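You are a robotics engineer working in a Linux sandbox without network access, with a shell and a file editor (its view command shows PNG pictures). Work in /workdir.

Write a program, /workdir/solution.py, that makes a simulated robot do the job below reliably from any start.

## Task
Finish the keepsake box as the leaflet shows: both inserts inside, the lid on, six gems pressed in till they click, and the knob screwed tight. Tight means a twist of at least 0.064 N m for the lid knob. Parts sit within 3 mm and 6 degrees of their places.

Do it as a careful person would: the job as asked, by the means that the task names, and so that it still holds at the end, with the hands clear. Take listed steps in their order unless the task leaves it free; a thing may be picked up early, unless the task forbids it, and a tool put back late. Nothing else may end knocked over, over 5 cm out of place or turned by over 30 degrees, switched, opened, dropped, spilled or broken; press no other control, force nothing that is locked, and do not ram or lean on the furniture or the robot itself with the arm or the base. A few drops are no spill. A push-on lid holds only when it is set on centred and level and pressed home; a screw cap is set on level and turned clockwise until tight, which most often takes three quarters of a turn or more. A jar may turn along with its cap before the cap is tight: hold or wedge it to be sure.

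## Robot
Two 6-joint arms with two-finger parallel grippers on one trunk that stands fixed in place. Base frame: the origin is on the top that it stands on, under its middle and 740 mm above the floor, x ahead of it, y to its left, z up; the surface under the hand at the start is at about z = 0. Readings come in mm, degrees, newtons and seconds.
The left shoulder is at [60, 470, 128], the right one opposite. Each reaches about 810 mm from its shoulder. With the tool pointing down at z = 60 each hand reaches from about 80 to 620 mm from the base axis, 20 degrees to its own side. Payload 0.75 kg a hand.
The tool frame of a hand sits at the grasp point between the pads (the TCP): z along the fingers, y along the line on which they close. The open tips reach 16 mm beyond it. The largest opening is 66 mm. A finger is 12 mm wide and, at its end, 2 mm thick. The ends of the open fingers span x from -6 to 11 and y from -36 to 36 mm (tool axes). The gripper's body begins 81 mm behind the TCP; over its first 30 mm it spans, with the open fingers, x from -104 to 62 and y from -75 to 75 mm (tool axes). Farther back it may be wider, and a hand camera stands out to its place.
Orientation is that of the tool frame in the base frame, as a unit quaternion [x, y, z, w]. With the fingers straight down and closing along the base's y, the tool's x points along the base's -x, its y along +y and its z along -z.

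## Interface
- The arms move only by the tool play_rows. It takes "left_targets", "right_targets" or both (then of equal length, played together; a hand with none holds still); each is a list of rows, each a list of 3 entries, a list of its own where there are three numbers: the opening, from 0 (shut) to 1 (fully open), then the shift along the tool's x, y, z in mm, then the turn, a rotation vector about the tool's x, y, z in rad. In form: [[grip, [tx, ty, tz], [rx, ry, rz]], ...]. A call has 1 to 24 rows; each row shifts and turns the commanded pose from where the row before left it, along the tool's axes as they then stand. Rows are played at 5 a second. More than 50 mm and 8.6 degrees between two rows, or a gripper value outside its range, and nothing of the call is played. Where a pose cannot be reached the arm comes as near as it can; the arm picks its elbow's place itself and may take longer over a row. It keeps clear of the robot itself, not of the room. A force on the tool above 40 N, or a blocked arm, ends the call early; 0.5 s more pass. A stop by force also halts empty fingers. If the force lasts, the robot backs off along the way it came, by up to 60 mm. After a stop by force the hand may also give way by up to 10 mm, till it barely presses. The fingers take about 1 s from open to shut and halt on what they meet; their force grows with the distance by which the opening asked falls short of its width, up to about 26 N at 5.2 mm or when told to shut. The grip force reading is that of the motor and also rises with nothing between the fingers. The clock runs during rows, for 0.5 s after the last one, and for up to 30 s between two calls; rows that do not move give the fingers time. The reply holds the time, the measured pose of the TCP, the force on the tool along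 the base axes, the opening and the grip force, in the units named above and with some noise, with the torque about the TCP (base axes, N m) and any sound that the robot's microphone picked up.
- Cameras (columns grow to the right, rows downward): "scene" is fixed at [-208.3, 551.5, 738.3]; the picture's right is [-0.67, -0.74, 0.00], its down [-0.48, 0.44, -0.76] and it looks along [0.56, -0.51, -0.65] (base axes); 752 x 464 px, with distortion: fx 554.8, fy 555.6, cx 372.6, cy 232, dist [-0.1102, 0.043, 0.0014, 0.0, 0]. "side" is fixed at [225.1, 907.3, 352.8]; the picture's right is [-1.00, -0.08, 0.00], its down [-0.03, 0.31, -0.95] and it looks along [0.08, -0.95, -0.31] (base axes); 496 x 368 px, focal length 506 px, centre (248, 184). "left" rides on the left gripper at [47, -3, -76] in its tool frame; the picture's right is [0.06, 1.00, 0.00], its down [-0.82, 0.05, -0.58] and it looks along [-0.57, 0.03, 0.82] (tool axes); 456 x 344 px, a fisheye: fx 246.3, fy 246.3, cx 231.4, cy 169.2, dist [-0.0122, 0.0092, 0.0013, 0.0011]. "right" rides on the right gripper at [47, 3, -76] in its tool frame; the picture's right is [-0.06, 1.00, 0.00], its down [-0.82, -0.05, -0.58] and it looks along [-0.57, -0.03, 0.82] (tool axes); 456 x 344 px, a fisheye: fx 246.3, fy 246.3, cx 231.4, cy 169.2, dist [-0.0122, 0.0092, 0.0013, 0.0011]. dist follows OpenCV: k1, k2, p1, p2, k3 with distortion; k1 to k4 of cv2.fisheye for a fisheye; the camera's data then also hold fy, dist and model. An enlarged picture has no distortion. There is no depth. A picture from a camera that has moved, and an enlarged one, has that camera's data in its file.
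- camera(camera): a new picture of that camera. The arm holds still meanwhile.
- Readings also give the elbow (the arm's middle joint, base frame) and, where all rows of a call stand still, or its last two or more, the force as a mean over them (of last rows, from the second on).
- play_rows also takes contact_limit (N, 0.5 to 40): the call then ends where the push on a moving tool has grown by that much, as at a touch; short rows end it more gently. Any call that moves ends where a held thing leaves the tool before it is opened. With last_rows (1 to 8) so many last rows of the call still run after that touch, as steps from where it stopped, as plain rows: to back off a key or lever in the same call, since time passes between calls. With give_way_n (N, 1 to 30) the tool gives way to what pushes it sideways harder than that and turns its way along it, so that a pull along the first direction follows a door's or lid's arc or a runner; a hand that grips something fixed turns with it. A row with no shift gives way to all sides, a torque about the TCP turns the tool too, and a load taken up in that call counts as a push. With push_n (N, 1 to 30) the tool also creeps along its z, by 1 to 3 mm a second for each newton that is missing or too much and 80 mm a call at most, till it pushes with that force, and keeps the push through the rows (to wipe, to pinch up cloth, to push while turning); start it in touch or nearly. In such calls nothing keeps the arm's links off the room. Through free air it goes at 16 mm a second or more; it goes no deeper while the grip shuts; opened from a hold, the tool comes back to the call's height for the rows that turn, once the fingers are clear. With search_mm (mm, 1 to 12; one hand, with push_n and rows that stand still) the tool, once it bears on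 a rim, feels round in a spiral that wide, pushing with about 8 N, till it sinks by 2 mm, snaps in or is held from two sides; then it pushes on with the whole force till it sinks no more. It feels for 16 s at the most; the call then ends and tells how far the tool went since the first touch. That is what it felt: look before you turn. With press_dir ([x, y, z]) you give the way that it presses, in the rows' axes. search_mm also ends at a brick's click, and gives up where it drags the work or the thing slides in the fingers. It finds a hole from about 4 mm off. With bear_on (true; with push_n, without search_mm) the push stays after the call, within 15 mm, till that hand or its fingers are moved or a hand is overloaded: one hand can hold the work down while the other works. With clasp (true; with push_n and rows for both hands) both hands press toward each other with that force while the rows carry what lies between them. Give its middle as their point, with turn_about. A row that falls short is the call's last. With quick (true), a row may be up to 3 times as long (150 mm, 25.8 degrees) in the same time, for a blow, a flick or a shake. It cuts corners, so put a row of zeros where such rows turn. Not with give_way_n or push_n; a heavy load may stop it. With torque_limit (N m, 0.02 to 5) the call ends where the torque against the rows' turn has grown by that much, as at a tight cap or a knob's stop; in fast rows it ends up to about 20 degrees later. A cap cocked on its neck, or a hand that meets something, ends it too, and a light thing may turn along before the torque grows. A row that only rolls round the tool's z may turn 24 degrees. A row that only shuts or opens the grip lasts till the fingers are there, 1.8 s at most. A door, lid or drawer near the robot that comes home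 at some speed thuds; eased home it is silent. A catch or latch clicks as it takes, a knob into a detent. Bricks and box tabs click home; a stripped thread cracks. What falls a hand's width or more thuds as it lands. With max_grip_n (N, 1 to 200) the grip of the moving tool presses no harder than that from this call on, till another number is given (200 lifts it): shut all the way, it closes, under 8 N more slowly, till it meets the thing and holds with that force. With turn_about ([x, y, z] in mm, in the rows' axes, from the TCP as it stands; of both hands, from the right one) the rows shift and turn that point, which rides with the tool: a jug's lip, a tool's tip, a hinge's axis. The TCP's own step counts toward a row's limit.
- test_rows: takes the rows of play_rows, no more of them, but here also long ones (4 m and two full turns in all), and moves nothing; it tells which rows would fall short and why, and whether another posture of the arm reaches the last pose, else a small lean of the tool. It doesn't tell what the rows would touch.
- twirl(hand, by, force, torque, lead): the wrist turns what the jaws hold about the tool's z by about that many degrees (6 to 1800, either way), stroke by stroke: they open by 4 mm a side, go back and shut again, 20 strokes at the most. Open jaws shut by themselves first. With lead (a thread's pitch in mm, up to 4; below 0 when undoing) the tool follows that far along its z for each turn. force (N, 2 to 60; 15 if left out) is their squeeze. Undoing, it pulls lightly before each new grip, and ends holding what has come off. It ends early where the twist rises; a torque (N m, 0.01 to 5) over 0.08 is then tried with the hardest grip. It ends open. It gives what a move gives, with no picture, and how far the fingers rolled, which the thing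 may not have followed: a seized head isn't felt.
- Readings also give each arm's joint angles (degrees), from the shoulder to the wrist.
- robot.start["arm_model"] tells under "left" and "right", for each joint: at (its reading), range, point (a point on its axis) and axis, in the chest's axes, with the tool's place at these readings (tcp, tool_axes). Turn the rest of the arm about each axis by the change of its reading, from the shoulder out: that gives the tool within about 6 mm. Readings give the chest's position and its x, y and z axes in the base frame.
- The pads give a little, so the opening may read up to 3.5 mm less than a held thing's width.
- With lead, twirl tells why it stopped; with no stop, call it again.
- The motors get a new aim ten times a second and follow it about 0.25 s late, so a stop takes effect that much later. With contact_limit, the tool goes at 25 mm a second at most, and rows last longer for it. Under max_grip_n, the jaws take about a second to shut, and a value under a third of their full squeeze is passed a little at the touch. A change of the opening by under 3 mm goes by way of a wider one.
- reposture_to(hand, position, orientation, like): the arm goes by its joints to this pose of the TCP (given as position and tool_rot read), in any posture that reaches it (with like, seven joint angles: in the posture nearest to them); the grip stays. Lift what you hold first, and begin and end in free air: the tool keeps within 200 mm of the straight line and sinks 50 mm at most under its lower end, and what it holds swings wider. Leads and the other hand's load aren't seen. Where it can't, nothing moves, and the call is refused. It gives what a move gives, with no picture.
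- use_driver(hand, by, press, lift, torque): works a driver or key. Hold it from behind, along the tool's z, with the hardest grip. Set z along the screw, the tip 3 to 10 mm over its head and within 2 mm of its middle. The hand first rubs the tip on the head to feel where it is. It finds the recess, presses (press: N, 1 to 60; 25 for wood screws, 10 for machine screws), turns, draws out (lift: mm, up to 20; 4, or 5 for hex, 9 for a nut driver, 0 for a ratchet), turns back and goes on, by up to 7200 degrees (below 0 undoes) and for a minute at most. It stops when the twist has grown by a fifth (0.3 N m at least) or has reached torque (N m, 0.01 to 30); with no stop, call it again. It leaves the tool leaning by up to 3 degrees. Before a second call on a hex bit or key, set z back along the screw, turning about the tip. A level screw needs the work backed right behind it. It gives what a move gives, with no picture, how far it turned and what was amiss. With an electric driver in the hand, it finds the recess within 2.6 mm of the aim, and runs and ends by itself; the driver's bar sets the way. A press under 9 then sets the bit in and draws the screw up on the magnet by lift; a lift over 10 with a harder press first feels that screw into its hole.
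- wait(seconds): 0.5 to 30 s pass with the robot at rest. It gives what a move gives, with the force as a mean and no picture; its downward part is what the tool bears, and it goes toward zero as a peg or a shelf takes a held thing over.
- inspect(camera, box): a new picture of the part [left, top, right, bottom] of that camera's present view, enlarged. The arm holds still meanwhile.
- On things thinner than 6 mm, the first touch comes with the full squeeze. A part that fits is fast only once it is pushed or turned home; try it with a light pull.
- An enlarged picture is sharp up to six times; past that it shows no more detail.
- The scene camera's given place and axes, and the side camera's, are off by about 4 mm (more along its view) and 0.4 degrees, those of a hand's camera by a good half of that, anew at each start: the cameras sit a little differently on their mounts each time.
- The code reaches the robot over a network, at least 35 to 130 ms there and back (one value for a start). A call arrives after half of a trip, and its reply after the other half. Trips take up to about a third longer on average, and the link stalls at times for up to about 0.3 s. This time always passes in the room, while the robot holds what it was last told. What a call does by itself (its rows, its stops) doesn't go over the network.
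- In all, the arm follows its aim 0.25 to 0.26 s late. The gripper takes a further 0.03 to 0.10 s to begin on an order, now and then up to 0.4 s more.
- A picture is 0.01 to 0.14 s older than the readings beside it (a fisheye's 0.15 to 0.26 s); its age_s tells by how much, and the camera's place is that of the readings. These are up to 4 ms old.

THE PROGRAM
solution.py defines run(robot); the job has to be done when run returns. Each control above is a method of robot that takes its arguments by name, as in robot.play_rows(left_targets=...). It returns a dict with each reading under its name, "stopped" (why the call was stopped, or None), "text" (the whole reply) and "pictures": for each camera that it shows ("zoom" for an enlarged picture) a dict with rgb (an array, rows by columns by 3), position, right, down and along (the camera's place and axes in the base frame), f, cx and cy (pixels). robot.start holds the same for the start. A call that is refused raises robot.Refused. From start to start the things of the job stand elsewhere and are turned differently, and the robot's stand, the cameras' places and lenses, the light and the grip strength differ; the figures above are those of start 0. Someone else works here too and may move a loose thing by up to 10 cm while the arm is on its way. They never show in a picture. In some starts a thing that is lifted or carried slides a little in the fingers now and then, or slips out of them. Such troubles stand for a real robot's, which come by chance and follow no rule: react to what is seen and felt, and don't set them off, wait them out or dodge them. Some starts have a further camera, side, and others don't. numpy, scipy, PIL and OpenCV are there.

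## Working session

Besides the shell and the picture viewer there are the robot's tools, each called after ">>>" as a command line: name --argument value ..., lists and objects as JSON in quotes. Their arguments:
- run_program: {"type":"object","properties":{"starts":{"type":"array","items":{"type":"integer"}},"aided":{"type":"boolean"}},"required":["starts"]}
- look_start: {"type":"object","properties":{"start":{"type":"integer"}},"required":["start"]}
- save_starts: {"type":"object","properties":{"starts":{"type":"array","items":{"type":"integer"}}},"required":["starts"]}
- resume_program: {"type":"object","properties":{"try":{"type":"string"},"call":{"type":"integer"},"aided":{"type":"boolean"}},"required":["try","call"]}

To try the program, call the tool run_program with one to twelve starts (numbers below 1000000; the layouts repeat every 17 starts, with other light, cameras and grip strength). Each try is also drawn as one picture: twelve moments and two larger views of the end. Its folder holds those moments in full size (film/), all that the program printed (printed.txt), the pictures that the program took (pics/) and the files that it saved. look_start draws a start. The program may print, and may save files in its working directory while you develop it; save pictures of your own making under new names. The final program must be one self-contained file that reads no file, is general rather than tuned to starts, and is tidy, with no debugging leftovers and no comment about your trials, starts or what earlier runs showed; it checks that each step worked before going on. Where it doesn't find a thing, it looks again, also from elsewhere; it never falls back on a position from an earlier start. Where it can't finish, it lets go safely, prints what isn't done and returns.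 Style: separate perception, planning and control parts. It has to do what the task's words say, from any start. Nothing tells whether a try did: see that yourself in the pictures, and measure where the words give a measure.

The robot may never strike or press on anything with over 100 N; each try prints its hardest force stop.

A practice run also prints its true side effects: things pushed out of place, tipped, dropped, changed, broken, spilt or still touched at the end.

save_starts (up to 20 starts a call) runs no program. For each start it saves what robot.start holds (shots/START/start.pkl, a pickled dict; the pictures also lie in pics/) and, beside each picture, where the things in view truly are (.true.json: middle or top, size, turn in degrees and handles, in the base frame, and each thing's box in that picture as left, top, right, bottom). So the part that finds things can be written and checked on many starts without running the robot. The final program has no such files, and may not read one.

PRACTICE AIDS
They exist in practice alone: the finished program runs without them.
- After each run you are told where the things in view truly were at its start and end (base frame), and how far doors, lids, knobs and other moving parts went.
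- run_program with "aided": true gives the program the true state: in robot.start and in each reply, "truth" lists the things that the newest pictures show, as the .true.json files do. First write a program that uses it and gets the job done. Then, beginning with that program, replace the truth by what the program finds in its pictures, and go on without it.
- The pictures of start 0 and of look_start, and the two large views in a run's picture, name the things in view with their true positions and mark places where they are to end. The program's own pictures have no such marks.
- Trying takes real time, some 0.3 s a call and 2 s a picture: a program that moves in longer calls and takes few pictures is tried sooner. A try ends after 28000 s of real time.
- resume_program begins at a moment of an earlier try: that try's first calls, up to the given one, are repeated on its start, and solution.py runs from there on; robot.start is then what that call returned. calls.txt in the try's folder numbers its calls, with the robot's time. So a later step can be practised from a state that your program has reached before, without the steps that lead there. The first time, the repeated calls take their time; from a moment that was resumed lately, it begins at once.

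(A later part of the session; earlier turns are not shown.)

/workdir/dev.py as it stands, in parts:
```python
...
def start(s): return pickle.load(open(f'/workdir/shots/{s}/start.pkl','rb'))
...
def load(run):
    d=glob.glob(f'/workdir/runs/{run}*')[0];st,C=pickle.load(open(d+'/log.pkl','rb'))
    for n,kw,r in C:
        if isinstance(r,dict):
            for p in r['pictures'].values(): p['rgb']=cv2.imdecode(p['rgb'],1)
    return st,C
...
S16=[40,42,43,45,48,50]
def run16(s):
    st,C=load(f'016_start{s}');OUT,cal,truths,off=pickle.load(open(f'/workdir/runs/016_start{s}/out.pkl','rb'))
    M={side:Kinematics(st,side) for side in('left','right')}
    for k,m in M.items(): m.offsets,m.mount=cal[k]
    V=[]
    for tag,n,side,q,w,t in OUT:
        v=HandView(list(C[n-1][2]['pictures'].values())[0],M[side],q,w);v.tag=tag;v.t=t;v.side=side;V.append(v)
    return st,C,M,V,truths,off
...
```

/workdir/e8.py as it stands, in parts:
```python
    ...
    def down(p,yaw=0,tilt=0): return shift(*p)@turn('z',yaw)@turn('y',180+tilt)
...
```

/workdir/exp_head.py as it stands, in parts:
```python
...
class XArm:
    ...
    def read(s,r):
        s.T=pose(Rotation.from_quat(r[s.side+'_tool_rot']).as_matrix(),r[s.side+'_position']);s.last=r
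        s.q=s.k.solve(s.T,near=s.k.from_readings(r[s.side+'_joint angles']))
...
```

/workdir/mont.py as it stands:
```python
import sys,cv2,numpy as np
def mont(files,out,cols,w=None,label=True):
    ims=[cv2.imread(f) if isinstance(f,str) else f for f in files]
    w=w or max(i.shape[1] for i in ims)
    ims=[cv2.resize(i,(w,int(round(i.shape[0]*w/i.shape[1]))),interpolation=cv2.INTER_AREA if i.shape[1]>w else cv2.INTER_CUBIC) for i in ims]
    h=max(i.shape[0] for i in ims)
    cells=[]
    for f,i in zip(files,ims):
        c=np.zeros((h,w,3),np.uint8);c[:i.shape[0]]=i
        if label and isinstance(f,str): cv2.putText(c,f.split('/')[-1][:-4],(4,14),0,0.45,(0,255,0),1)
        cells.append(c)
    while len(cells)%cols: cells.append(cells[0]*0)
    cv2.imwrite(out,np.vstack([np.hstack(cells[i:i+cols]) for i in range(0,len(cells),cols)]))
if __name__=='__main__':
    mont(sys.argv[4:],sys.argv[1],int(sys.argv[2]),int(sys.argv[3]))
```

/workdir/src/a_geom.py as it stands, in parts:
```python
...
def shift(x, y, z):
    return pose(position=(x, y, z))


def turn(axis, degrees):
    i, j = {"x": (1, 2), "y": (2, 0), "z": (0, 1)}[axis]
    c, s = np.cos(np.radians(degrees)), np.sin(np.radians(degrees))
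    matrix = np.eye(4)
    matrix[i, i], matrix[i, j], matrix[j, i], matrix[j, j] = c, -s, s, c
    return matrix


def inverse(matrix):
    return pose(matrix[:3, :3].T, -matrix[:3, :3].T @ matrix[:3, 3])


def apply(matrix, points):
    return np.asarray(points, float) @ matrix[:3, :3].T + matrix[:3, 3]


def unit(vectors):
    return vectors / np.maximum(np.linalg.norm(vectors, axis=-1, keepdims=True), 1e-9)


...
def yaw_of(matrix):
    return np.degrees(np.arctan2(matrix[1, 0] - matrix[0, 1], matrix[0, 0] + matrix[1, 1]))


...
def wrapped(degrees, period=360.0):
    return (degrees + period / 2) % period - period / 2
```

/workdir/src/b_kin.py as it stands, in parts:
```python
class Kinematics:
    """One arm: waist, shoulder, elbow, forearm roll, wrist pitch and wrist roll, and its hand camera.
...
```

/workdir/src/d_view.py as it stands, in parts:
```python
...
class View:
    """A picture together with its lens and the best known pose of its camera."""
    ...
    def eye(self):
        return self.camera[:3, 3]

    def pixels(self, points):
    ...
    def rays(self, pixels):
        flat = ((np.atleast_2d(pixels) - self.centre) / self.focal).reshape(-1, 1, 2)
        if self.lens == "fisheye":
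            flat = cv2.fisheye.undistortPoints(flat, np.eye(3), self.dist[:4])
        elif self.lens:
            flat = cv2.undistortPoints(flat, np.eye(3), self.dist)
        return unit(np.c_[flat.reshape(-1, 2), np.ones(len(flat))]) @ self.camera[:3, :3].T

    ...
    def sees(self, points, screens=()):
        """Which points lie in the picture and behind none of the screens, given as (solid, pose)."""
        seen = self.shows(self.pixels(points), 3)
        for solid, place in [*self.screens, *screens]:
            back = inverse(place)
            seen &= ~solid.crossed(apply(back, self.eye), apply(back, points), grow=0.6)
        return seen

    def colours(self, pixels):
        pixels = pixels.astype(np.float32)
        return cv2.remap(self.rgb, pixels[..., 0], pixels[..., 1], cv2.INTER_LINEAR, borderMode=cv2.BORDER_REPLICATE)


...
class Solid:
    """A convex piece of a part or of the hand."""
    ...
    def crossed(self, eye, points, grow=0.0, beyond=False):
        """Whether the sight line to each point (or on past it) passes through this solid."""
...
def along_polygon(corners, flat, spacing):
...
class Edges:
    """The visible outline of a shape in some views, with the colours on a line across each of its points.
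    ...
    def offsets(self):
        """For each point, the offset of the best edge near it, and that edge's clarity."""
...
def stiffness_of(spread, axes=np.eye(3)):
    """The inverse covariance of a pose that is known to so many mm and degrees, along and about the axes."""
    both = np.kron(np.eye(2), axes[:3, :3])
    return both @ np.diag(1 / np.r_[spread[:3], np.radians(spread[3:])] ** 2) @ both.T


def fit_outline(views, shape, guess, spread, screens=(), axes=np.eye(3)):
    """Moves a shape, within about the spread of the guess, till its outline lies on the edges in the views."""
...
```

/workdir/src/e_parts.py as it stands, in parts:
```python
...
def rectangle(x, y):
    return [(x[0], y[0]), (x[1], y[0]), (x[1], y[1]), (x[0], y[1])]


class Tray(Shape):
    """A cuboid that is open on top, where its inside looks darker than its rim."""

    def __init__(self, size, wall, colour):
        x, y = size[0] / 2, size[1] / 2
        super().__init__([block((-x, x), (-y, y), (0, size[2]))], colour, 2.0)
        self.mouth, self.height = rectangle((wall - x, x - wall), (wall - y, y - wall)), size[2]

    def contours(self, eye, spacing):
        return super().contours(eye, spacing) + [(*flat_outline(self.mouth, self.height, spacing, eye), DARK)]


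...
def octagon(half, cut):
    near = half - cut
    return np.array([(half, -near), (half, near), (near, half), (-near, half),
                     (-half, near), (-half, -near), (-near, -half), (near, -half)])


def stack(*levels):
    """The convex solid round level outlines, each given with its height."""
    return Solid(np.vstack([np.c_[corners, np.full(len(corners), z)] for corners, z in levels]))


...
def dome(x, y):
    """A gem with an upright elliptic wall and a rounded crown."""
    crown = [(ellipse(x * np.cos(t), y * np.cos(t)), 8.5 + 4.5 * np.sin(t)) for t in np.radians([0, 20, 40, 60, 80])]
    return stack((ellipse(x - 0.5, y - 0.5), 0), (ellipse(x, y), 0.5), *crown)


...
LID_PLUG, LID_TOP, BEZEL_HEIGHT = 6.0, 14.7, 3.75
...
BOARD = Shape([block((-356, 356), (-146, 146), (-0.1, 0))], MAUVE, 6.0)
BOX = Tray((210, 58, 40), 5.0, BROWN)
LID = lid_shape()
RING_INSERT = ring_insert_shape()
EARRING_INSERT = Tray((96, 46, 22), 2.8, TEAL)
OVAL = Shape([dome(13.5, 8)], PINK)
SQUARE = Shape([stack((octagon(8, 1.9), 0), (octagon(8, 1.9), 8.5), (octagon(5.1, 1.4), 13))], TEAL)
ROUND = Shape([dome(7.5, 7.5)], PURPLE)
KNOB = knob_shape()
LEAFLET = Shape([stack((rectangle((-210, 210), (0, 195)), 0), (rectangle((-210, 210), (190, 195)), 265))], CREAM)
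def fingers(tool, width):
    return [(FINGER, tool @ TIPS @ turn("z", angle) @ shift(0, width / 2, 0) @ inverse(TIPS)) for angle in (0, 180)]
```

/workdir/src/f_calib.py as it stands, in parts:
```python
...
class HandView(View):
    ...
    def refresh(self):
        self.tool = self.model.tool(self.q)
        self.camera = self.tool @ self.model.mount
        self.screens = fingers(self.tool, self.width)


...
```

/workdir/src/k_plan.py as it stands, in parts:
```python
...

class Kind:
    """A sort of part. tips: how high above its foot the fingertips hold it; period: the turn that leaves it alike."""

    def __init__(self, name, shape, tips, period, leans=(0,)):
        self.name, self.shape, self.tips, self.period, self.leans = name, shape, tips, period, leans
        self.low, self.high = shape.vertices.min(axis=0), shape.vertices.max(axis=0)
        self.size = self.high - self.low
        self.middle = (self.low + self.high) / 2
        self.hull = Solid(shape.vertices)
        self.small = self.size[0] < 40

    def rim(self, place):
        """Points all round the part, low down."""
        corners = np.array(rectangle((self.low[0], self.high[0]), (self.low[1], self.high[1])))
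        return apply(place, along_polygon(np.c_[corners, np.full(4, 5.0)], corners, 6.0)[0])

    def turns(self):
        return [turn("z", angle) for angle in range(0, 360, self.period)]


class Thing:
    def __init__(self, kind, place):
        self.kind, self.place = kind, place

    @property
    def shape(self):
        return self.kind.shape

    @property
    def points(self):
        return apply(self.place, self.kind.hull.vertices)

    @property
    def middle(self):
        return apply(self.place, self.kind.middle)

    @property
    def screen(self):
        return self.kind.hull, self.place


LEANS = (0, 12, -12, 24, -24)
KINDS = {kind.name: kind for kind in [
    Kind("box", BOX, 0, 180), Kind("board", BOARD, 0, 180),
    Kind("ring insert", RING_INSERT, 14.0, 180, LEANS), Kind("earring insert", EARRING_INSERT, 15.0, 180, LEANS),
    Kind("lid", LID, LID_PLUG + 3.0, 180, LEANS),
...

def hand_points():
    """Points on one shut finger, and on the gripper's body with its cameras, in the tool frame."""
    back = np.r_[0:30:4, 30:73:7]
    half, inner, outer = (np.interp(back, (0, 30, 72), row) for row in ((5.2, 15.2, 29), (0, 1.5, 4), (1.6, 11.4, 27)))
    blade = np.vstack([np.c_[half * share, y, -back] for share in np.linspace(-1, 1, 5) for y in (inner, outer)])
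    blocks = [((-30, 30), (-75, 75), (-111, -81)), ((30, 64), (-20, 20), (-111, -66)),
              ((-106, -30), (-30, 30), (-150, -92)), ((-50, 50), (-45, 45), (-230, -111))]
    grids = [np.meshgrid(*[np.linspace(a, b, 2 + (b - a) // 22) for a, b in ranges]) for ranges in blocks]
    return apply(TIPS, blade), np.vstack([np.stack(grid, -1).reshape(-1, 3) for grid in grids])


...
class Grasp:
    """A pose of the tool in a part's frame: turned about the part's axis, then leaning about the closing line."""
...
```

View /workdir/v/a.png

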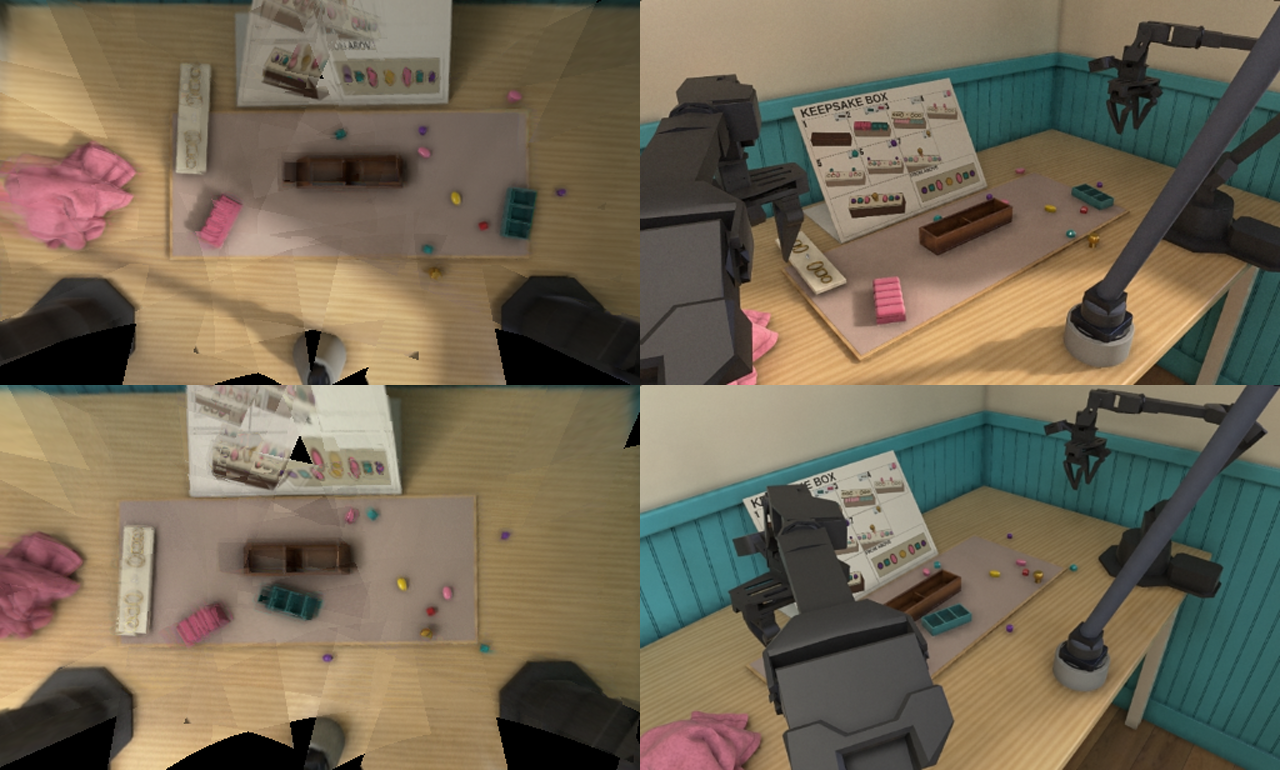

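```bash
cd /workdir; cat > t34.py <<'EOF'
from dev import *
D={}
def feat(c):
    l=np.log(c+12.);return np.stack([l[...,0]-l[...,1],l[...,2]-l[...,1],l.mean(-1)],-1)
rng=np.random.default_rng(0)
def gather(V,truths,off,s):
    T={t['name']:t for t in truths}
    tp=lambda t:off@shift(*t['centre'][:2],t['foot_top_z'][1])@turn('z',t['yaw'])
    box=(BOX.solids[0],tp(T['keepsake box'])@shift(0,0,-40))
    for v in V:
        if v.tag!='survey': continue
        P=apply(tp(T['keepsake box project board']),np.c_[rng.uniform(-350,350,800),rng.uniform(-140,140,800),np.zeros(800)]);ok=v.sees(P)
        if ok.sum()<30: print('few',s);continue
        ref=np.median(feat(v.colours(v.pixels(P[ok])[None])[0]),0);D.setdefault('ref',[]).append(ref[None])
        D.setdefault('board',[]).append(feat(v.colours(v.pixels(P[ok])[None])[0])-ref)
        P=np.c_[rng.uniform(0,140,200),rng.uniform(-300,300,200),np.zeros(200)];P=np.r_[P,np.c_[rng.uniform(200,600,200),rng.uniform(-600,-450,200),np.zeros(200)]];ok=v.sees(P)
        if ok.sum(): D.setdefault('wood',[]).append(feat(v.colours(v.pixels(P[ok])[None])[0])-ref)
        for t in truths:
            if 'board' in t['name'] or 'leaflet' in t['name']: continue
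            f=.2 if t['size'][0]<30 else .42
            P=apply(tp(t),np.c_[rng.uniform(-f,f,60)*t['size'][0],rng.uniform(-f,f,60)*t['size'][1],np.full(60,-4.)]);ok=v.sees(P,[box] if t['name']!='keepsake box' else [])
            if ok.sum() and np.linalg.norm(P[0]-v.eye)<450: D.setdefault(t['name'],[]).append(feat(v.colours(v.pixels(P[ok])[None])[0])-ref)
for s in S16:
    st,C,M,V,truths,off=run16(s);gather(V,truths,off,s)
for k,d in D.items():
    d=np.vstack(d);print('%-22s'%k,len(d),*[np.percentile(d[:,i],[10,50,90]) for i in range(3)])
EOF
python3 t34.py
```

```text
Traceback (most recent call last):
  File "/workdir/t34.py", line 24, in <module>
    st,C,M,V,truths,off=run16(s);gather(V,truths,off,s)
                                 ~~~~~~^^^^^^^^^^^^^^^^
  File "/workdir/t34.py", line 20, in gather
    f=.2 if t['size'][0]<30 else .42
            ~^^^^^^^^
KeyError: 'size'
```

```bash
cd /workdir; sed -i "s/if 'board' in t\['name'\] or 'leaflet' in t\['name'\]: continue/if 'board' in t['name'] or 'leaflet' in t['name'] or 'size' not in t: continue/" t34.py; python3 t34.py
```

```text
ref                    60 [0.11 0.14 0.17] [-0.12 -0.1  -0.07] [4.71 4.96 5.11]
board                  22690 [-0.02  0.    0.09] [-0.05  0.    0.02] [-0.56  0.    0.13]
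wood                   6395 [-0.02  0.01  0.05] [-0.25 -0.22 -0.17] [-0.22 -0.09  0.24]
ring insert            986 [0.43 0.5  0.52] [0.25 0.29 0.31] [-0.35 -0.11  0.13]
oval gem               2160 [0.27 0.38 0.41] [0.2  0.25 0.28] [-0.08  0.11  0.27]
round gem              1947 [0.18 0.31 0.39] [0.52 0.71 0.81] [-0.43 -0.31 -0.11]
keepsake box           1572 [0.01 0.16 0.33] [-0.35 -0.15  0.01] [-1.72 -1.   -0.56]
yellow oval gem        1267 [-0.02  0.02  0.04] [-1.29 -0.99 -0.59] [-0.2  -0.06  0.2 ]
keepsake box lid       1027 [-0.11 -0.08 -0.02] [-0.15 -0.04 -0.01] [0.04 0.3  0.42]
lid knob               960 [-0.03  0.1   0.13] [-0.76 -0.67 -0.46] [-0.38 -0.17  0.26]
earring insert         1088 [-0.8  -0.69 -0.54] [0.05 0.07 0.1 ] [-1.47 -1.   -0.58]
square gem             2020 [-1.23 -0.96 -0.74] [0.04 0.06 0.07] [-0.44 -0.33 -0.2 ]
red square gem         960 [0.83 0.97 1.19] [0.09 0.13 0.2 ] [-0.73 -0.57 -0.49]
```

```bash
cd /workdir; cat r3.py; python3 - <<'EOF'
from dev import *
for s in range(17):
    seen={}
    for f in glob.glob(f'shots/{s}/pics/*.true.json')+glob.glob(f'shots/{s}/*.true.json'):
        d=json.load(open(f));d=d if isinstance(d,list) else d.get('things',d)
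        for t in d: seen[(t['name'],tuple(t.get('centre',t.get('top',[0]))))]=t
    print(s,[(t['name'][-7:],t.get('centre'),t.get('yaw'),t.get('tilt')) for t in seen.values() if any(k in t['name'] for k in('leaflet','box lid','shirt'))])
EOF
```

```text
def run(robot):
    a=Arm(robot,'left');a.opening=0;T0=a.tool;R=np.eye(6)[5]
    def tr():
        r=robot.camera(camera='scene');return ' '.join('%s %s %d'%(t['name'][-4:],[int(x) for x in t['centre']],t['yaw']) for t in r['truth'] if t['name'] in('lid knob','keepsake box','keepsake box lid'))
    def roll(by,step,**kw):
        n=int(np.ceil(abs(by)/step));return a.play([a.aim+R*by*min(k/n,1) for k in range(1,n+3)],**kw)
    to=a.aim+a.bearing(14);a.play([a.aim+(to-a.aim)*k/3 for k in(1,2,3,3,3)])
    note(a.q,tr())
    for k in range(26):
        st=roll(4 if k else 10,2)
        note('%.1f'%a.q[5],'lag %.2f'%(a.aim-a.q)[5],d6(a.tool,T0)[:3],'Mz',a.reply['left_moment'][2],'Fz',a.reply['left_wrist_force'][2],extra(a.reply),tr())
        if a.aim[5]>168: return
0 [('box lid', [393.0, 331.0, 20.0], 109.0, 0), ('leaflet', [600.0, 37.0, 133.0], -90.0, 0)]
1 [('box lid', [499.0, 360.0, 20.0], -1.0, 0), ('leaflet', [600.0, 87.0, 133.0], -90.0, 0)]
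2 [('box lid', [356.0, 384.0, 20.0], -74.0, 0), ('leaflet', [555.0, 90.0, 133.0], -91.0, 0)]
3 [('box lid', [261.0, 245.0, 20.0], -23.0, 0), ('leaflet', [609.0, 1.0, 133.0], -90.0, 0)]
4 [('box lid', [269.0, 129.0, 20.0], 88.0, 0), ('leaflet', [605.0, 12.0, 133.0], -90.0, 0)]
5 [('box lid', [433.0, 272.0, 20.0], 93.0, 0), ('leaflet', [602.0, 12.0, 133.0], -90.0, 0)]
6 [('box lid', [316.0, 310.0, 20.0], 116.0, 0), ('leaflet', [554.0, 124.0, 133.0], -90.0, 0)]
7 [('box lid', [354.0, 370.0, 20.0], -77.0, 0), ('t-shirt', [276.0, 626.0, 32.0], None, None), ('leaflet', [556.0, 90.0, 133.0], -89.0, 0)]
8 [('box lid', [234.0, 360.0, 20.0], -88.0, 0), ('leaflet', [553.0, 87.0, 133.0], -89.0, 0)]
9 [('box lid', [402.0, 254.0, 20.0], 87.0, 0), ('leaflet', [605.0, -14.0, 133.0], -89.0, 0)]
10 [('box lid', [302.0, 386.0, 20.0], 88.0, 0), ('t-shirt', [276.0, 626.0, 32.0], None, None), ('leaflet', [559.0, 72.0, 133.0], -91.0, 0)]
11 [('box lid', [475.0, 248.0, 20.0], 177.0, 0), ('leaflet', [608.0, -48.0, 133.0], -89.0, 0), ('t-shirt', [326.0, 477.0, 32.0], None, None)]
12 [('box lid', [400.0, 263.0, 20.0], -88.0, 0), ('leaflet', [550.0, 87.0, 133.0], -90.0, 0)]
13 [('box lid', [214.0, 230.0, 20.0], 80.0, 0), ('leaflet', [559.0, 95.0, 133.0], -91.0, 0)]
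14 [('box lid', [332.0, 353.0, 20.0], 176.0, 0), ('leaflet', [600.0, 37.0, 133.0], -90.0, 0)]
15 [('box lid', [386.0, 327.0, 20.0], -94.0, 0), ('leaflet', [561.0, 39.0, 133.0], -89.0, 0)]
16 [('box lid', [233.0, 397.0, 20.0], -153.0, 0), ('leaflet', [553.0, 109.0, 133.0], -90.0, 0)]
```

```bash
cd /workdir; python3 - <<'EOF'
import re
p='src/e_parts.py';s=open(p).read()
s=s.replace('''class Tray(Shape):
    """A cuboid that is open on top, where its inside looks darker than its rim."""
''','''class Tray(Shape):
    """A cuboid that is open on top, where its inside looks darker than its rim."""
''')
s=s.replace("8.5 + 4.5 * np.sin(t))","8.8 + 4.1 * np.sin(t))")
s=s.replace("(octagon(8, 1.9), 8.5)","(octagon(8, 1.9), 8.8)")
s+='''

class Kind:
    """A sort of thing. tips: how high above its foot it is held; period: the turn that leaves it alike."""

    def __init__(self, name, shape, hue, period, tips=None):
        self.name, self.shape, self.hue, self.period, self.tips = name, shape, hue, period, tips
        top = shape.vertices[shape.vertices[:, 2] < shape.vertices[:, 2].min() + 0.6]
        self.hull = Solid(np.vstack([shape.vertices, top * [1, 1, 0]]))
        self.low, self.high = self.hull.vertices.min(axis=0), self.hull.vertices.max(axis=0)
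        self.size, self.middle = self.high - self.low, (self.low + self.high) / 2
        self.small = self.size[0] < 40

    def rim(self, place):
        """Points all round the thing, low down."""
        corners = np.array(rectangle((self.low[0], self.high[0]), (self.low[1], self.high[1])))
        return apply(place, along_polygon(np.c_[corners, np.full(4, 5.0)], corners, 6.0)[0])

    def turns(self):
        return [turn("z", angle) for angle in range(0, 360, self.period)]

    def laid(self, attitude, spot):
        """The pose in this attitude with the middle over a spot, and the lowest point as high as that spot."""
        lowest = apply(attitude, self.hull.vertices)[:, 2].min()
        return shift(*(spot - np.r_[apply(attitude, self.middle)[:2], lowest])) @ attitude


class Thing:
    def __init__(self, kind, place):
        self.kind, self.shape, self.place = kind, kind.shape, place

    @property
    def points(self):
        return apply(self.place, self.kind.hull.vertices)

    @property
    def middle(self):
        return apply(self.place, self.kind.middle)

    @property
    def screen(self):
        return self.kind.hull, self.place


KINDS = {kind.name: kind for kind in [
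    Kind("board", BOARD, "board", 180), Kind("leaflet", LEAFLET, "cream", 360), Kind("box", BOX, "brown", 180),
    Kind("lid", LID, "cream", 180, LID_PLUG + 3.0),
    Kind("ring insert", RING_INSERT, "pink", 180, 14.0), Kind("earring insert", EARRING_INSERT, "teal", 180, 15.0),
    Kind("oval gem", OVAL, "pink", 180, 5.0), Kind("square gem", SQUARE, "teal", 90, 5.0),
    Kind("round gem", ROUND, "purple", 15, 5.0), Kind("knob", KNOB, "gold", 15, 15.0),
    Kind("spare yellow gem", OVAL, "yellow", 180), Kind("spare red gem", SQUARE, "red", 90)]}
'''
open(p,'w').write(s)
p='src/k_plan.py';s=open(p).read()
a=s.index('class Kind:');b=s.index('def hand_points')
s=s[:a]+'LEANS = (0, 12, -12, 24, -24)\n\n\n'+s[b:]
open(p,'w').write(s)
EOF
cat > src/g_find.py <<'EOF'


# ======================================================================================
# Perception: searching the table for things by their colour and footprint
# ======================================================================================

# Colours as log(red / green), log(blue / green) and log brightness, less those of the board
PALETTE = {"board": (0, 0, 0), "wood": (0.01, -0.22, -0.05), "cream": (-0.08, -0.04, 0.3), "brown": (0.16, -0.15, -1.0),
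           "grey": (-0.14, 0.1, -1.1), "pink": (0.42, 0.26, 0), "purple": (0.3, 0.66, -0.3), "teal": (-0.75, 0.06, -0.6),
           "gold": (0.1, -0.62, -0.15), "yellow": (0.02, -1.0, 0), "red": (0.92, 0.13, -0.57)}
BOARD_COLOUR = np.array([0.14, -0.1, 4.96])
COLOUR_SPREAD = np.array([0.08, 0.08, 0.35])


def hue_shares(view, board):
    """For each pixel, how much it looks like each colour of the palette. The board sets the white balance."""
    level = np.log(view.rgb + 12.0)
    colours = np.dstack([level[..., 0] - level[..., 1], level[..., 2] - level[..., 1], level.mean(axis=2)])
    reference = BOARD_COLOUR
    if board is not None:
        spots = apply(board.place, np.mgrid[-340:341:20, -130:131:20, 0:1].reshape(3, -1).T)
        columns, rows = view.pixels(spots[view.sees(spots)]).astype(int).T
        if len(rows) > 60:
            reference = np.clip(np.median(colours[rows, columns], axis=0), *(reference + [[-1.5], [1.5]] * COLOUR_SPREAD))
    colours = ((colours - reference) / COLOUR_SPREAD).astype(np.float32)
    centres = (np.array(list(PALETTE.values())) / COLOUR_SPREAD).astype(np.float32)
    fits = colours @ centres.T - (centres ** 2).sum(axis=1) / 2
    shares = np.exp(fits - fits.max(axis=2, keepdims=True))
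    return dict(zip(PALETTE, np.moveaxis(shares / shares.sum(axis=2, keepdims=True), 2, 0).copy()))


def unscreened(view, screens):
    """A picture that is 1 where none of the screens shows, and 0 where one does."""
    columns, rows = np.meshgrid(*[np.arange(0, size, 4) + 1.5 for size in view.size])
    ends = view.eye + view.rays(np.c_[columns.ravel(), rows.ravel()])
    free = np.ones(len(ends), np.float32)
    for (solid, place), grow in [(screen, 1.5) for screen in view.screens] + [(screen, 5.0) for screen in screens]:
        back = inverse(place)
        free[solid.crossed(apply(back, view.eye), apply(back, ends), grow, beyond=True)] = 0
    return cv2.resize(free.reshape(columns.shape), tuple(view.size.tolist()))


class Chart:
    """The table as from straight above, put together from several views."""

    CELL = 2.0
    CORNER = np.array([0.0, -640.0])
    CELLS = (352, 640)

    def __init__(self, views, board=None):
        self.views = views
        self.shares = [hue_shares(view, board) for view in views]
        self.ignore([])

    def ignore(self, screens):
        self.masks = [unscreened(view, screens) for view in self.views]

    def likeness(self, hue, height):
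        """How much each cell of a level plane looks like the colour; near and steep views count most."""
        coarse = np.array(self.CELLS) // 4
        spots = self.CORNER + self.CELL * (np.indices(coarse).reshape(2, -1).T * 4 + 1.5)
        spots = np.c_[spots, np.full(len(spots), height)]
        total, weights = np.zeros(self.CELLS, np.float32), np.full(self.CELLS, 1e-3, np.float32)
        for view, shares, mask in zip(self.views, self.shares, self.masks):
            nearness = (300 * (view.eye[2] - height) / ((spots - view.eye) ** 2).sum(axis=1)) ** 3
            layers = np.c_[view.pixels(spots), nearness].reshape(*coarse, 3).astype(np.float32)
            columns, rows, nearness = cv2.split(cv2.resize(layers, self.CELLS[::-1]))
            weight = nearness * cv2.remap(mask, columns, rows, cv2.INTER_LINEAR)
            total += weight * cv2.remap(shares[hue], columns, rows, cv2.INTER_LINEAR)
            weights += weight
        return total / weights

    def stencil(self, kind, yaw):
        """Weights that add up a band just inside the footprint and take away one outside it."""
        band = min(kind.size[1] / 2, 24 if kind.size[1] > 100 else 12)
        count = int((np.hypot(*np.maximum(-kind.low, kind.high)[:2]) + band + 4) / self.CELL)
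        spots = self.CELL * np.mgrid[-count:count + 1, -count:count + 1].reshape(2, -1).T @ turn("z", yaw)[:2, :2]
        if kind.small:
            depth = (1 - np.linalg.norm(spots / kind.high[:2], axis=1)) * kind.high[1]
        else:
            depth = np.minimum(spots - kind.low[:2], kind.high[:2] - spots).min(axis=1)
        inner, outer = (depth > 0) & (depth < band), (depth < -3) & (depth > -3 - band)
        if kind.name == "leaflet":
            inner, outer = inner & (spots[:, 1] < 40), outer & (spots[:, 1] < 40)
        return (inner / inner.sum() - outer / outer.sum()).reshape(2 * count + 1, -1).astype(np.float32)

    def search(self, kind, foot, count, yaws=None):
        """The places where such a thing, standing at this height, is most likely to be, as (score, place)."""
        likeness = self.likeness(kind.hue, foot + (0 if kind.name == "leaflet" else 0.7 * kind.high[2]))
        if yaws is None:
            yaws = np.arange(0, 180, 1500 / (kind.size[0] + 50)) if kind.period == 180 else [0]
        scores = np.array([cv2.filter2D(likeness, -1, self.stencil(kind, yaw), borderType=cv2.BORDER_CONSTANT)
                           for yaw in yaws])
        best = scores.max(axis=0)
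        peaks = np.argwhere((best == ndimage.maximum_filter(best, int(kind.size[1] / self.CELL) + 3)) & (best > 0.05))
        return [(best[i, j], shift(*(self.CORNER + self.CELL * np.array([i, j])), foot) @ turn("z", yaws[scores[:, i, j].argmax()]))
                for i, j in sorted(peaks, key=lambda peak: -best[tuple(peak)])[:count]]
EOF
cat > t35.py <<'EOF'
from dev import *
import time
def kname(n): return {'keepsake box':'box','keepsake box lid':'lid','lid knob':'knob','keepsake box project board':'board','keepsake box leaflet':'leaflet','yellow oval gem':'spare yellow gem','red square gem':'spare red gem'}.get(n,n)
for s in S16:
    st,C,M,V,truths,off=run16(s);V=[v for v in V if v.tag=='survey']
    cal={k:m.offsets.copy() for k,m in M.items()}
    for m in M.values(): m.offsets=np.zeros(6)
    for v in V: v.refresh()
    t0=time.time()
    def show(name,res):
        o=[]
        for sc,P in res:
            mid=apply(P,KINDS[name].middle)
            t=min([t for t in truths if kname(t['name'])==name],key=lambda t:np.linalg.norm(apply(off,t['centre'])[:2]-mid[:2]));d=mid[:2]-apply(off,t['centre'])[:2]
            o.append('%.2f'%sc+(' (%.0f %.0f %.0f)'%(*d,wrapped(yaw_of(P)-t['yaw'],90) if KINDS[name].period>90 else 0) if np.linalg.norm(d)<40 else ' FALSE@%.0f,%.0f'%tuple(mid[:2])))
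        print('  ',name,' | '.join(o))
    print(s)
    ch=Chart(V);res=ch.search(KINDS['board'],8,1);show('board',res)
    for k,m in M.items(): m.offsets=cal[k]
    for v in V: v.refresh()
    board=Thing(KINDS['board'],fit_outline(V,BOARD,res[0][1],[10,10,.01,.01,.01,2]).place)
    ch=Chart(V,board);res=ch.search(KINDS['leaflet'],0,2,np.arange(-120,-59,2));show('leaflet',res);scr=[Thing(KINDS['leaflet'],res[0][1]).screen]
    ch.ignore(scr);res=ch.search(KINDS['box'],8,2);show('box',res);scr.append(Thing(KINDS['box'],res[0][1]).screen);ch.ignore(scr)
    for n in ('lid','ring insert','earring insert'):
        res=ch.search(KINDS[n],6,2);show(n,res);scr.append(Thing(KINDS[n],res[0][1]).screen)
    ch.ignore(scr)
    for n,k in KINDS.items():
        if k.small: show(n,ch.search(k,5,3 if n.endswith(('oval gem','square gem','round gem')) else 2))
    print(time.time()-t0)
EOF
python3 t35.py
```

```text
40
   board 0.40 (8 -4 1)
   leaflet 0.44 (3 9 0) | 0.25 FALSE@411,264
   box 0.67 (2 -6 2) | 0.19 FALSE@240,116
   lid 0.51 (-0 3 -1) | 0.16 FALSE@206,356
   ring insert 0.94 (2 2 3) | 0.52 FALSE@222,616
   earring insert 0.87 (3 -4 -4) | 0.77 FALSE@678,-112
   oval gem 0.82 (2 2 -17) | 0.81 (1 -1 -1) | 0.70 FALSE@264,488
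   square gem 0.96 (1 -1 0) | 0.92 (2 0 0) | 0.59 FALSE@696,-66
   round gem 0.92 (-0 0 0) | 0.84 (-0 -3 0)
   knob 0.61 (-1 -1 0) | 0.26 FALSE@264,-172
   spare yellow gem 0.64 (-0 0 -20) | 0.10 FALSE@158,-84
   spare red gem 0.90 (1 -1 0) | 0.10 FALSE@222,614
5.4561686515808105
42
   board 0.41 (-18 9 1)
   leaflet 0.45 (4 3 -1) | 0.21 FALSE@254,232
   box 0.67 (2 -5 2) | 0.19 FALSE@246,160
   lid 0.51 (-0 4 0) | 0.21 FALSE@190,364
   ring insert 0.93 (-1 -2 2) | 0.55 FALSE@228,616
   earring insert 0.89 (-2 2 -2) | 0.76 FALSE@678,378
   oval gem 0.95 (1 -2 1) | 0.94 (-0 -4 -13) | 0.71 FALSE@188,628
   square gem 0.98 (1 -4 0) | 0.94 (-1 -1 0) | 0.58 FALSE@92,-632
   round gem 0.85 (-0 -4 0) | 0.84 (-1 -3 0)
   knob 0.83 (1 -1 0) | 0.29 FALSE@270,-128
   spare yellow gem 0.54 (-2 -1 -20)
   spare red gem 0.87 (-1 -2 0) | 0.10 FALSE@376,596
4.879436254501343
43
   board 0.45 (6 -1 1)
   leaflet 0.52 (8 -2 -1) | 0.26 FALSE@473,301
   box 0.58 (2 -11 2) | 0.19 FALSE@444,74
   lid 0.57 (2 2 -0) | 0.16 FALSE@28,290
   ring insert 0.94 (1 3 3) | 0.50 FALSE@356,616
   earring insert 0.91 (-1 -2 2) | 0.31 FALSE@680,-516
   oval gem 0.89 (-2 1 8) | 0.78 (-2 3 -8) | 0.68 FALSE@320,440
   square gem 0.93 (-3 -0 0) | 0.93 (-2 1 0) | 0.26 FALSE@698,-530
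   round gem 0.88 (1 1 0) | 0.62 (1 -0 0)
   knob 0.63 (-1 2 0) | 0.29 FALSE@316,-218
   spare yellow gem 0.51 (-0 1 -20)
   spare red gem 0.86 (-1 -0 0) | 0.13 FALSE@288,564
5.112020969390869
45
   board 0.44 (-3 -5 1)
   leaflet 0.48 (7 -2 -1) | 0.28 FALSE@308,90
   box 0.50 (1 11 2) | 0.18 FALSE@450,28
   lid 0.55 (2 2 2) | 0.27 FALSE@316,262
   ring insert 0.94 (-1 1 2) | 0.51 FALSE@390,420
   earring insert 0.91 (2 -3 4) | 0.08 FALSE@422,-12
   oval gem 0.96 (2 1 3) | 0.92 (-1 4 13) | 0.68 FALSE@322,388
   square gem 0.94 (0 1 0) | 0.94 (0 -2 0)
   round gem 0.85 (2 0 0) | 0.72 (3 6 0)
   knob 0.89 (1 -1 0) | 0.30 FALSE@322,-268
   spare yellow gem 0.55 (1 -1 -20)
   spare red gem 0.85 (2 -2 0) | 0.11 FALSE@352,440
5.3463828563690186
48
   board 0.33 (-14 -24 4)
   leaflet 0.43 (6 4 0) | 0.20 FALSE@306,12
   box 0.66 (2 -6 2) | 0.18 FALSE@296,124
   lid 0.53 (-4 4 3) | 0.17 FALSE@672,368
   ring insert 0.92 (-2 -0 3) | 0.52 FALSE@270,616
   earring insert 0.86 (-2 -4 -1) | 0.26 FALSE@654,-614
   oval gem 0.94 (1 1 2) | 0.93 (5 -2 -11) | 0.65 FALSE@316,494
   square gem 0.94 (2 1 0) | 0.93 (5 -2 0) | 0.37 FALSE@696,-634
   round gem 0.81 (2 -3 0) | 0.73 (6 1 0)
   knob 0.83 (2 -4 0) | 0.31 FALSE@322,-164
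   spare yellow gem 0.55 (2 -0 -20)
   spare red gem 0.83 (3 -3 0) | 0.09 FALSE@278,622
5.508924245834351
50
   board 0.29 (-2 -17 3)
   leaflet 0.46 (5 7 0) | 0.23 FALSE@633,410
   box 0.72 (2 -3 2) | 0.19 FALSE@252,162
   lid 0.59 (1 5 2) | 0.15 FALSE@632,-464
   ring insert 0.95 (1 3 -1) | 0.54 FALSE@234,616
   earring insert 0.90 (0 2 3) | 0.69 FALSE@682,414
   oval gem 0.91 (-1 1 -10) | 0.84 (-3 -0 -11) | 0.69 FALSE@278,534
   square gem 0.94 (0 1 0) | 0.78 (0 -0 0) | 0.65 FALSE@696,-94
   round gem 0.74 (-2 -1 0) | 0.70 (-1 -1 0)
   knob 0.90 (-2 -2 0) | 0.30 FALSE@276,-126
   spare yellow gem 0.42 (0 1 -20) | 0.05 FALSE@492,-156
   spare red gem 0.85 (-1 -0 0) | 0.05 FALSE@336,636
5.235142707824707
```

```bash
cd /workdir; python3 - <<'EOF'
from dev import *
st=start(0);m=Kinematics(st,'left');pic=st['pictures']['left']
ims=[]
for name,seat,enter in(('lid',shift(0,0,34),6),('ring insert',shift(-51,0,5),35)):
  k=KINDS[name];hold=Grasp(k,0,0).hold
  for spin in ((0,) if name=='lid' else (0,180)):
    goal=shift(0,0,enter)@seat@turn('z',spin)@hold
    for dx,dy,dz in[(0,0,15),(-30,62,45),(0,62,45),(40,62,45),(40,50,20),(70,62,45),(70,45,15),(70,0,45),(70,62,80)]:
        tool=shift(0,0,dz)@goal@shift(dx,dy,0)
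        v=View(pic,tool@m.mount);v.screens=fingers(tool,k.size[1])+[(k.hull,tool@inverse(hold))]
        e=Edges([v],BOX,np.eye(4),3);s=e.slope
        I=s.T@s/3+stiffness_of([4,4,2,.5,.5,1]);sd=np.sqrt(np.diag(np.linalg.inv(I)));sd[3:]=np.degrees(sd[3:])
        n=unit(s[:,:2]);print(name,spin,(dx,dy,dz),len(s),'ends',(np.abs(n[:,0])>.7).sum(),sd)
EOF
```

```text
lid 0 (0, 0, 15) 0 ends 0 [4.  4.  2.  0.5 0.5 1. ]
lid 0 (-30, 62, 45) 81 ends 8 [1.52 1.07 1.76 0.5  0.48 0.43]
lid 0 (0, 62, 45) 87 ends 16 [1.81 1.04 1.7  0.49 0.48 0.43]
lid 0 (40, 62, 45) 90 ends 25 [2.18 1.06 1.62 0.49 0.47 0.44]
lid 0 (40, 50, 20) 104 ends 29 [2.44 0.97 1.52 0.48 0.46 0.32]
lid 0 (70, 62, 45) 116 ends 62 [0.28 0.56 0.69 0.48 0.32 0.26]
lid 0 (70, 45, 15) 166 ends 77 [0.23 0.42 0.56 0.45 0.28 0.19]
lid 0 (70, 0, 45) 0 ends 0 [4.  4.  2.  0.5 0.5 1. ]
lid 0 (70, 62, 80) 99 ends 40 [0.37 0.57 0.88 0.49 0.39 0.27]
ring insert 0 (0, 0, 15) 170 ends 48 [0.33 0.36 0.66 0.46 0.42 0.2 ]
ring insert 0 (-30, 62, 45) 148 ends 19 [1.29 0.51 0.8  0.46 0.44 0.2 ]
ring insert 0 (0, 62, 45) 197 ends 65 [0.22 0.4  0.47 0.42 0.29 0.16]
ring insert 0 (40, 62, 45) 177 ends 72 [0.32 0.38 0.56 0.4  0.25 0.17]
ring insert 0 (40, 50, 20) 178 ends 81 [0.32 0.35 0.56 0.38 0.24 0.19]
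ring insert 0 (70, 62, 45) 163 ends 70 [0.5  0.39 0.7  0.39 0.27 0.19]
ring insert 0 (70, 45, 15) 181 ends 60 [0.54 0.34 0.78 0.36 0.39 0.2 ]
ring insert 0 (70, 0, 45) 152 ends 31 [1.67 0.41 0.88 0.48 0.47 0.31]
ring insert 0 (70, 62, 80) 112 ends 59 [0.63 0.51 0.94 0.45 0.34 0.25]
ring insert 180 (0, 0, 15) 10 ends 0 [4.   0.41 1.11 0.5  0.5  0.98]
ring insert 180 (-30, 62, 45) 130 ends 34 [0.43 0.62 0.9  0.46 0.45 0.34]
ring insert 180 (0, 62, 45) 107 ends 1 [1.52 0.57 0.83 0.46 0.47 0.35]
ring insert 180 (40, 62, 45) 132 ends 11 [1.03 0.53 0.78 0.46 0.46 0.24]
ring insert 180 (40, 50, 20) 97 ends 21 [1.35 0.67 1.08 0.47 0.46 0.35]
ring insert 180 (70, 62, 45) 147 ends 19 [1.27 0.52 0.8  0.46 0.45 0.2 ]
ring insert 180 (70, 45, 15) 131 ends 35 [1.5  0.47 0.89 0.43 0.43 0.21]
ring insert 180 (70, 0, 45) 31 ends 22 [1.76 0.53 1.45 0.47 0.48 0.29]
ring insert 180 (70, 62, 80) 83 ends 11 [1.59 0.81 1.58 0.49 0.48 0.38]
```

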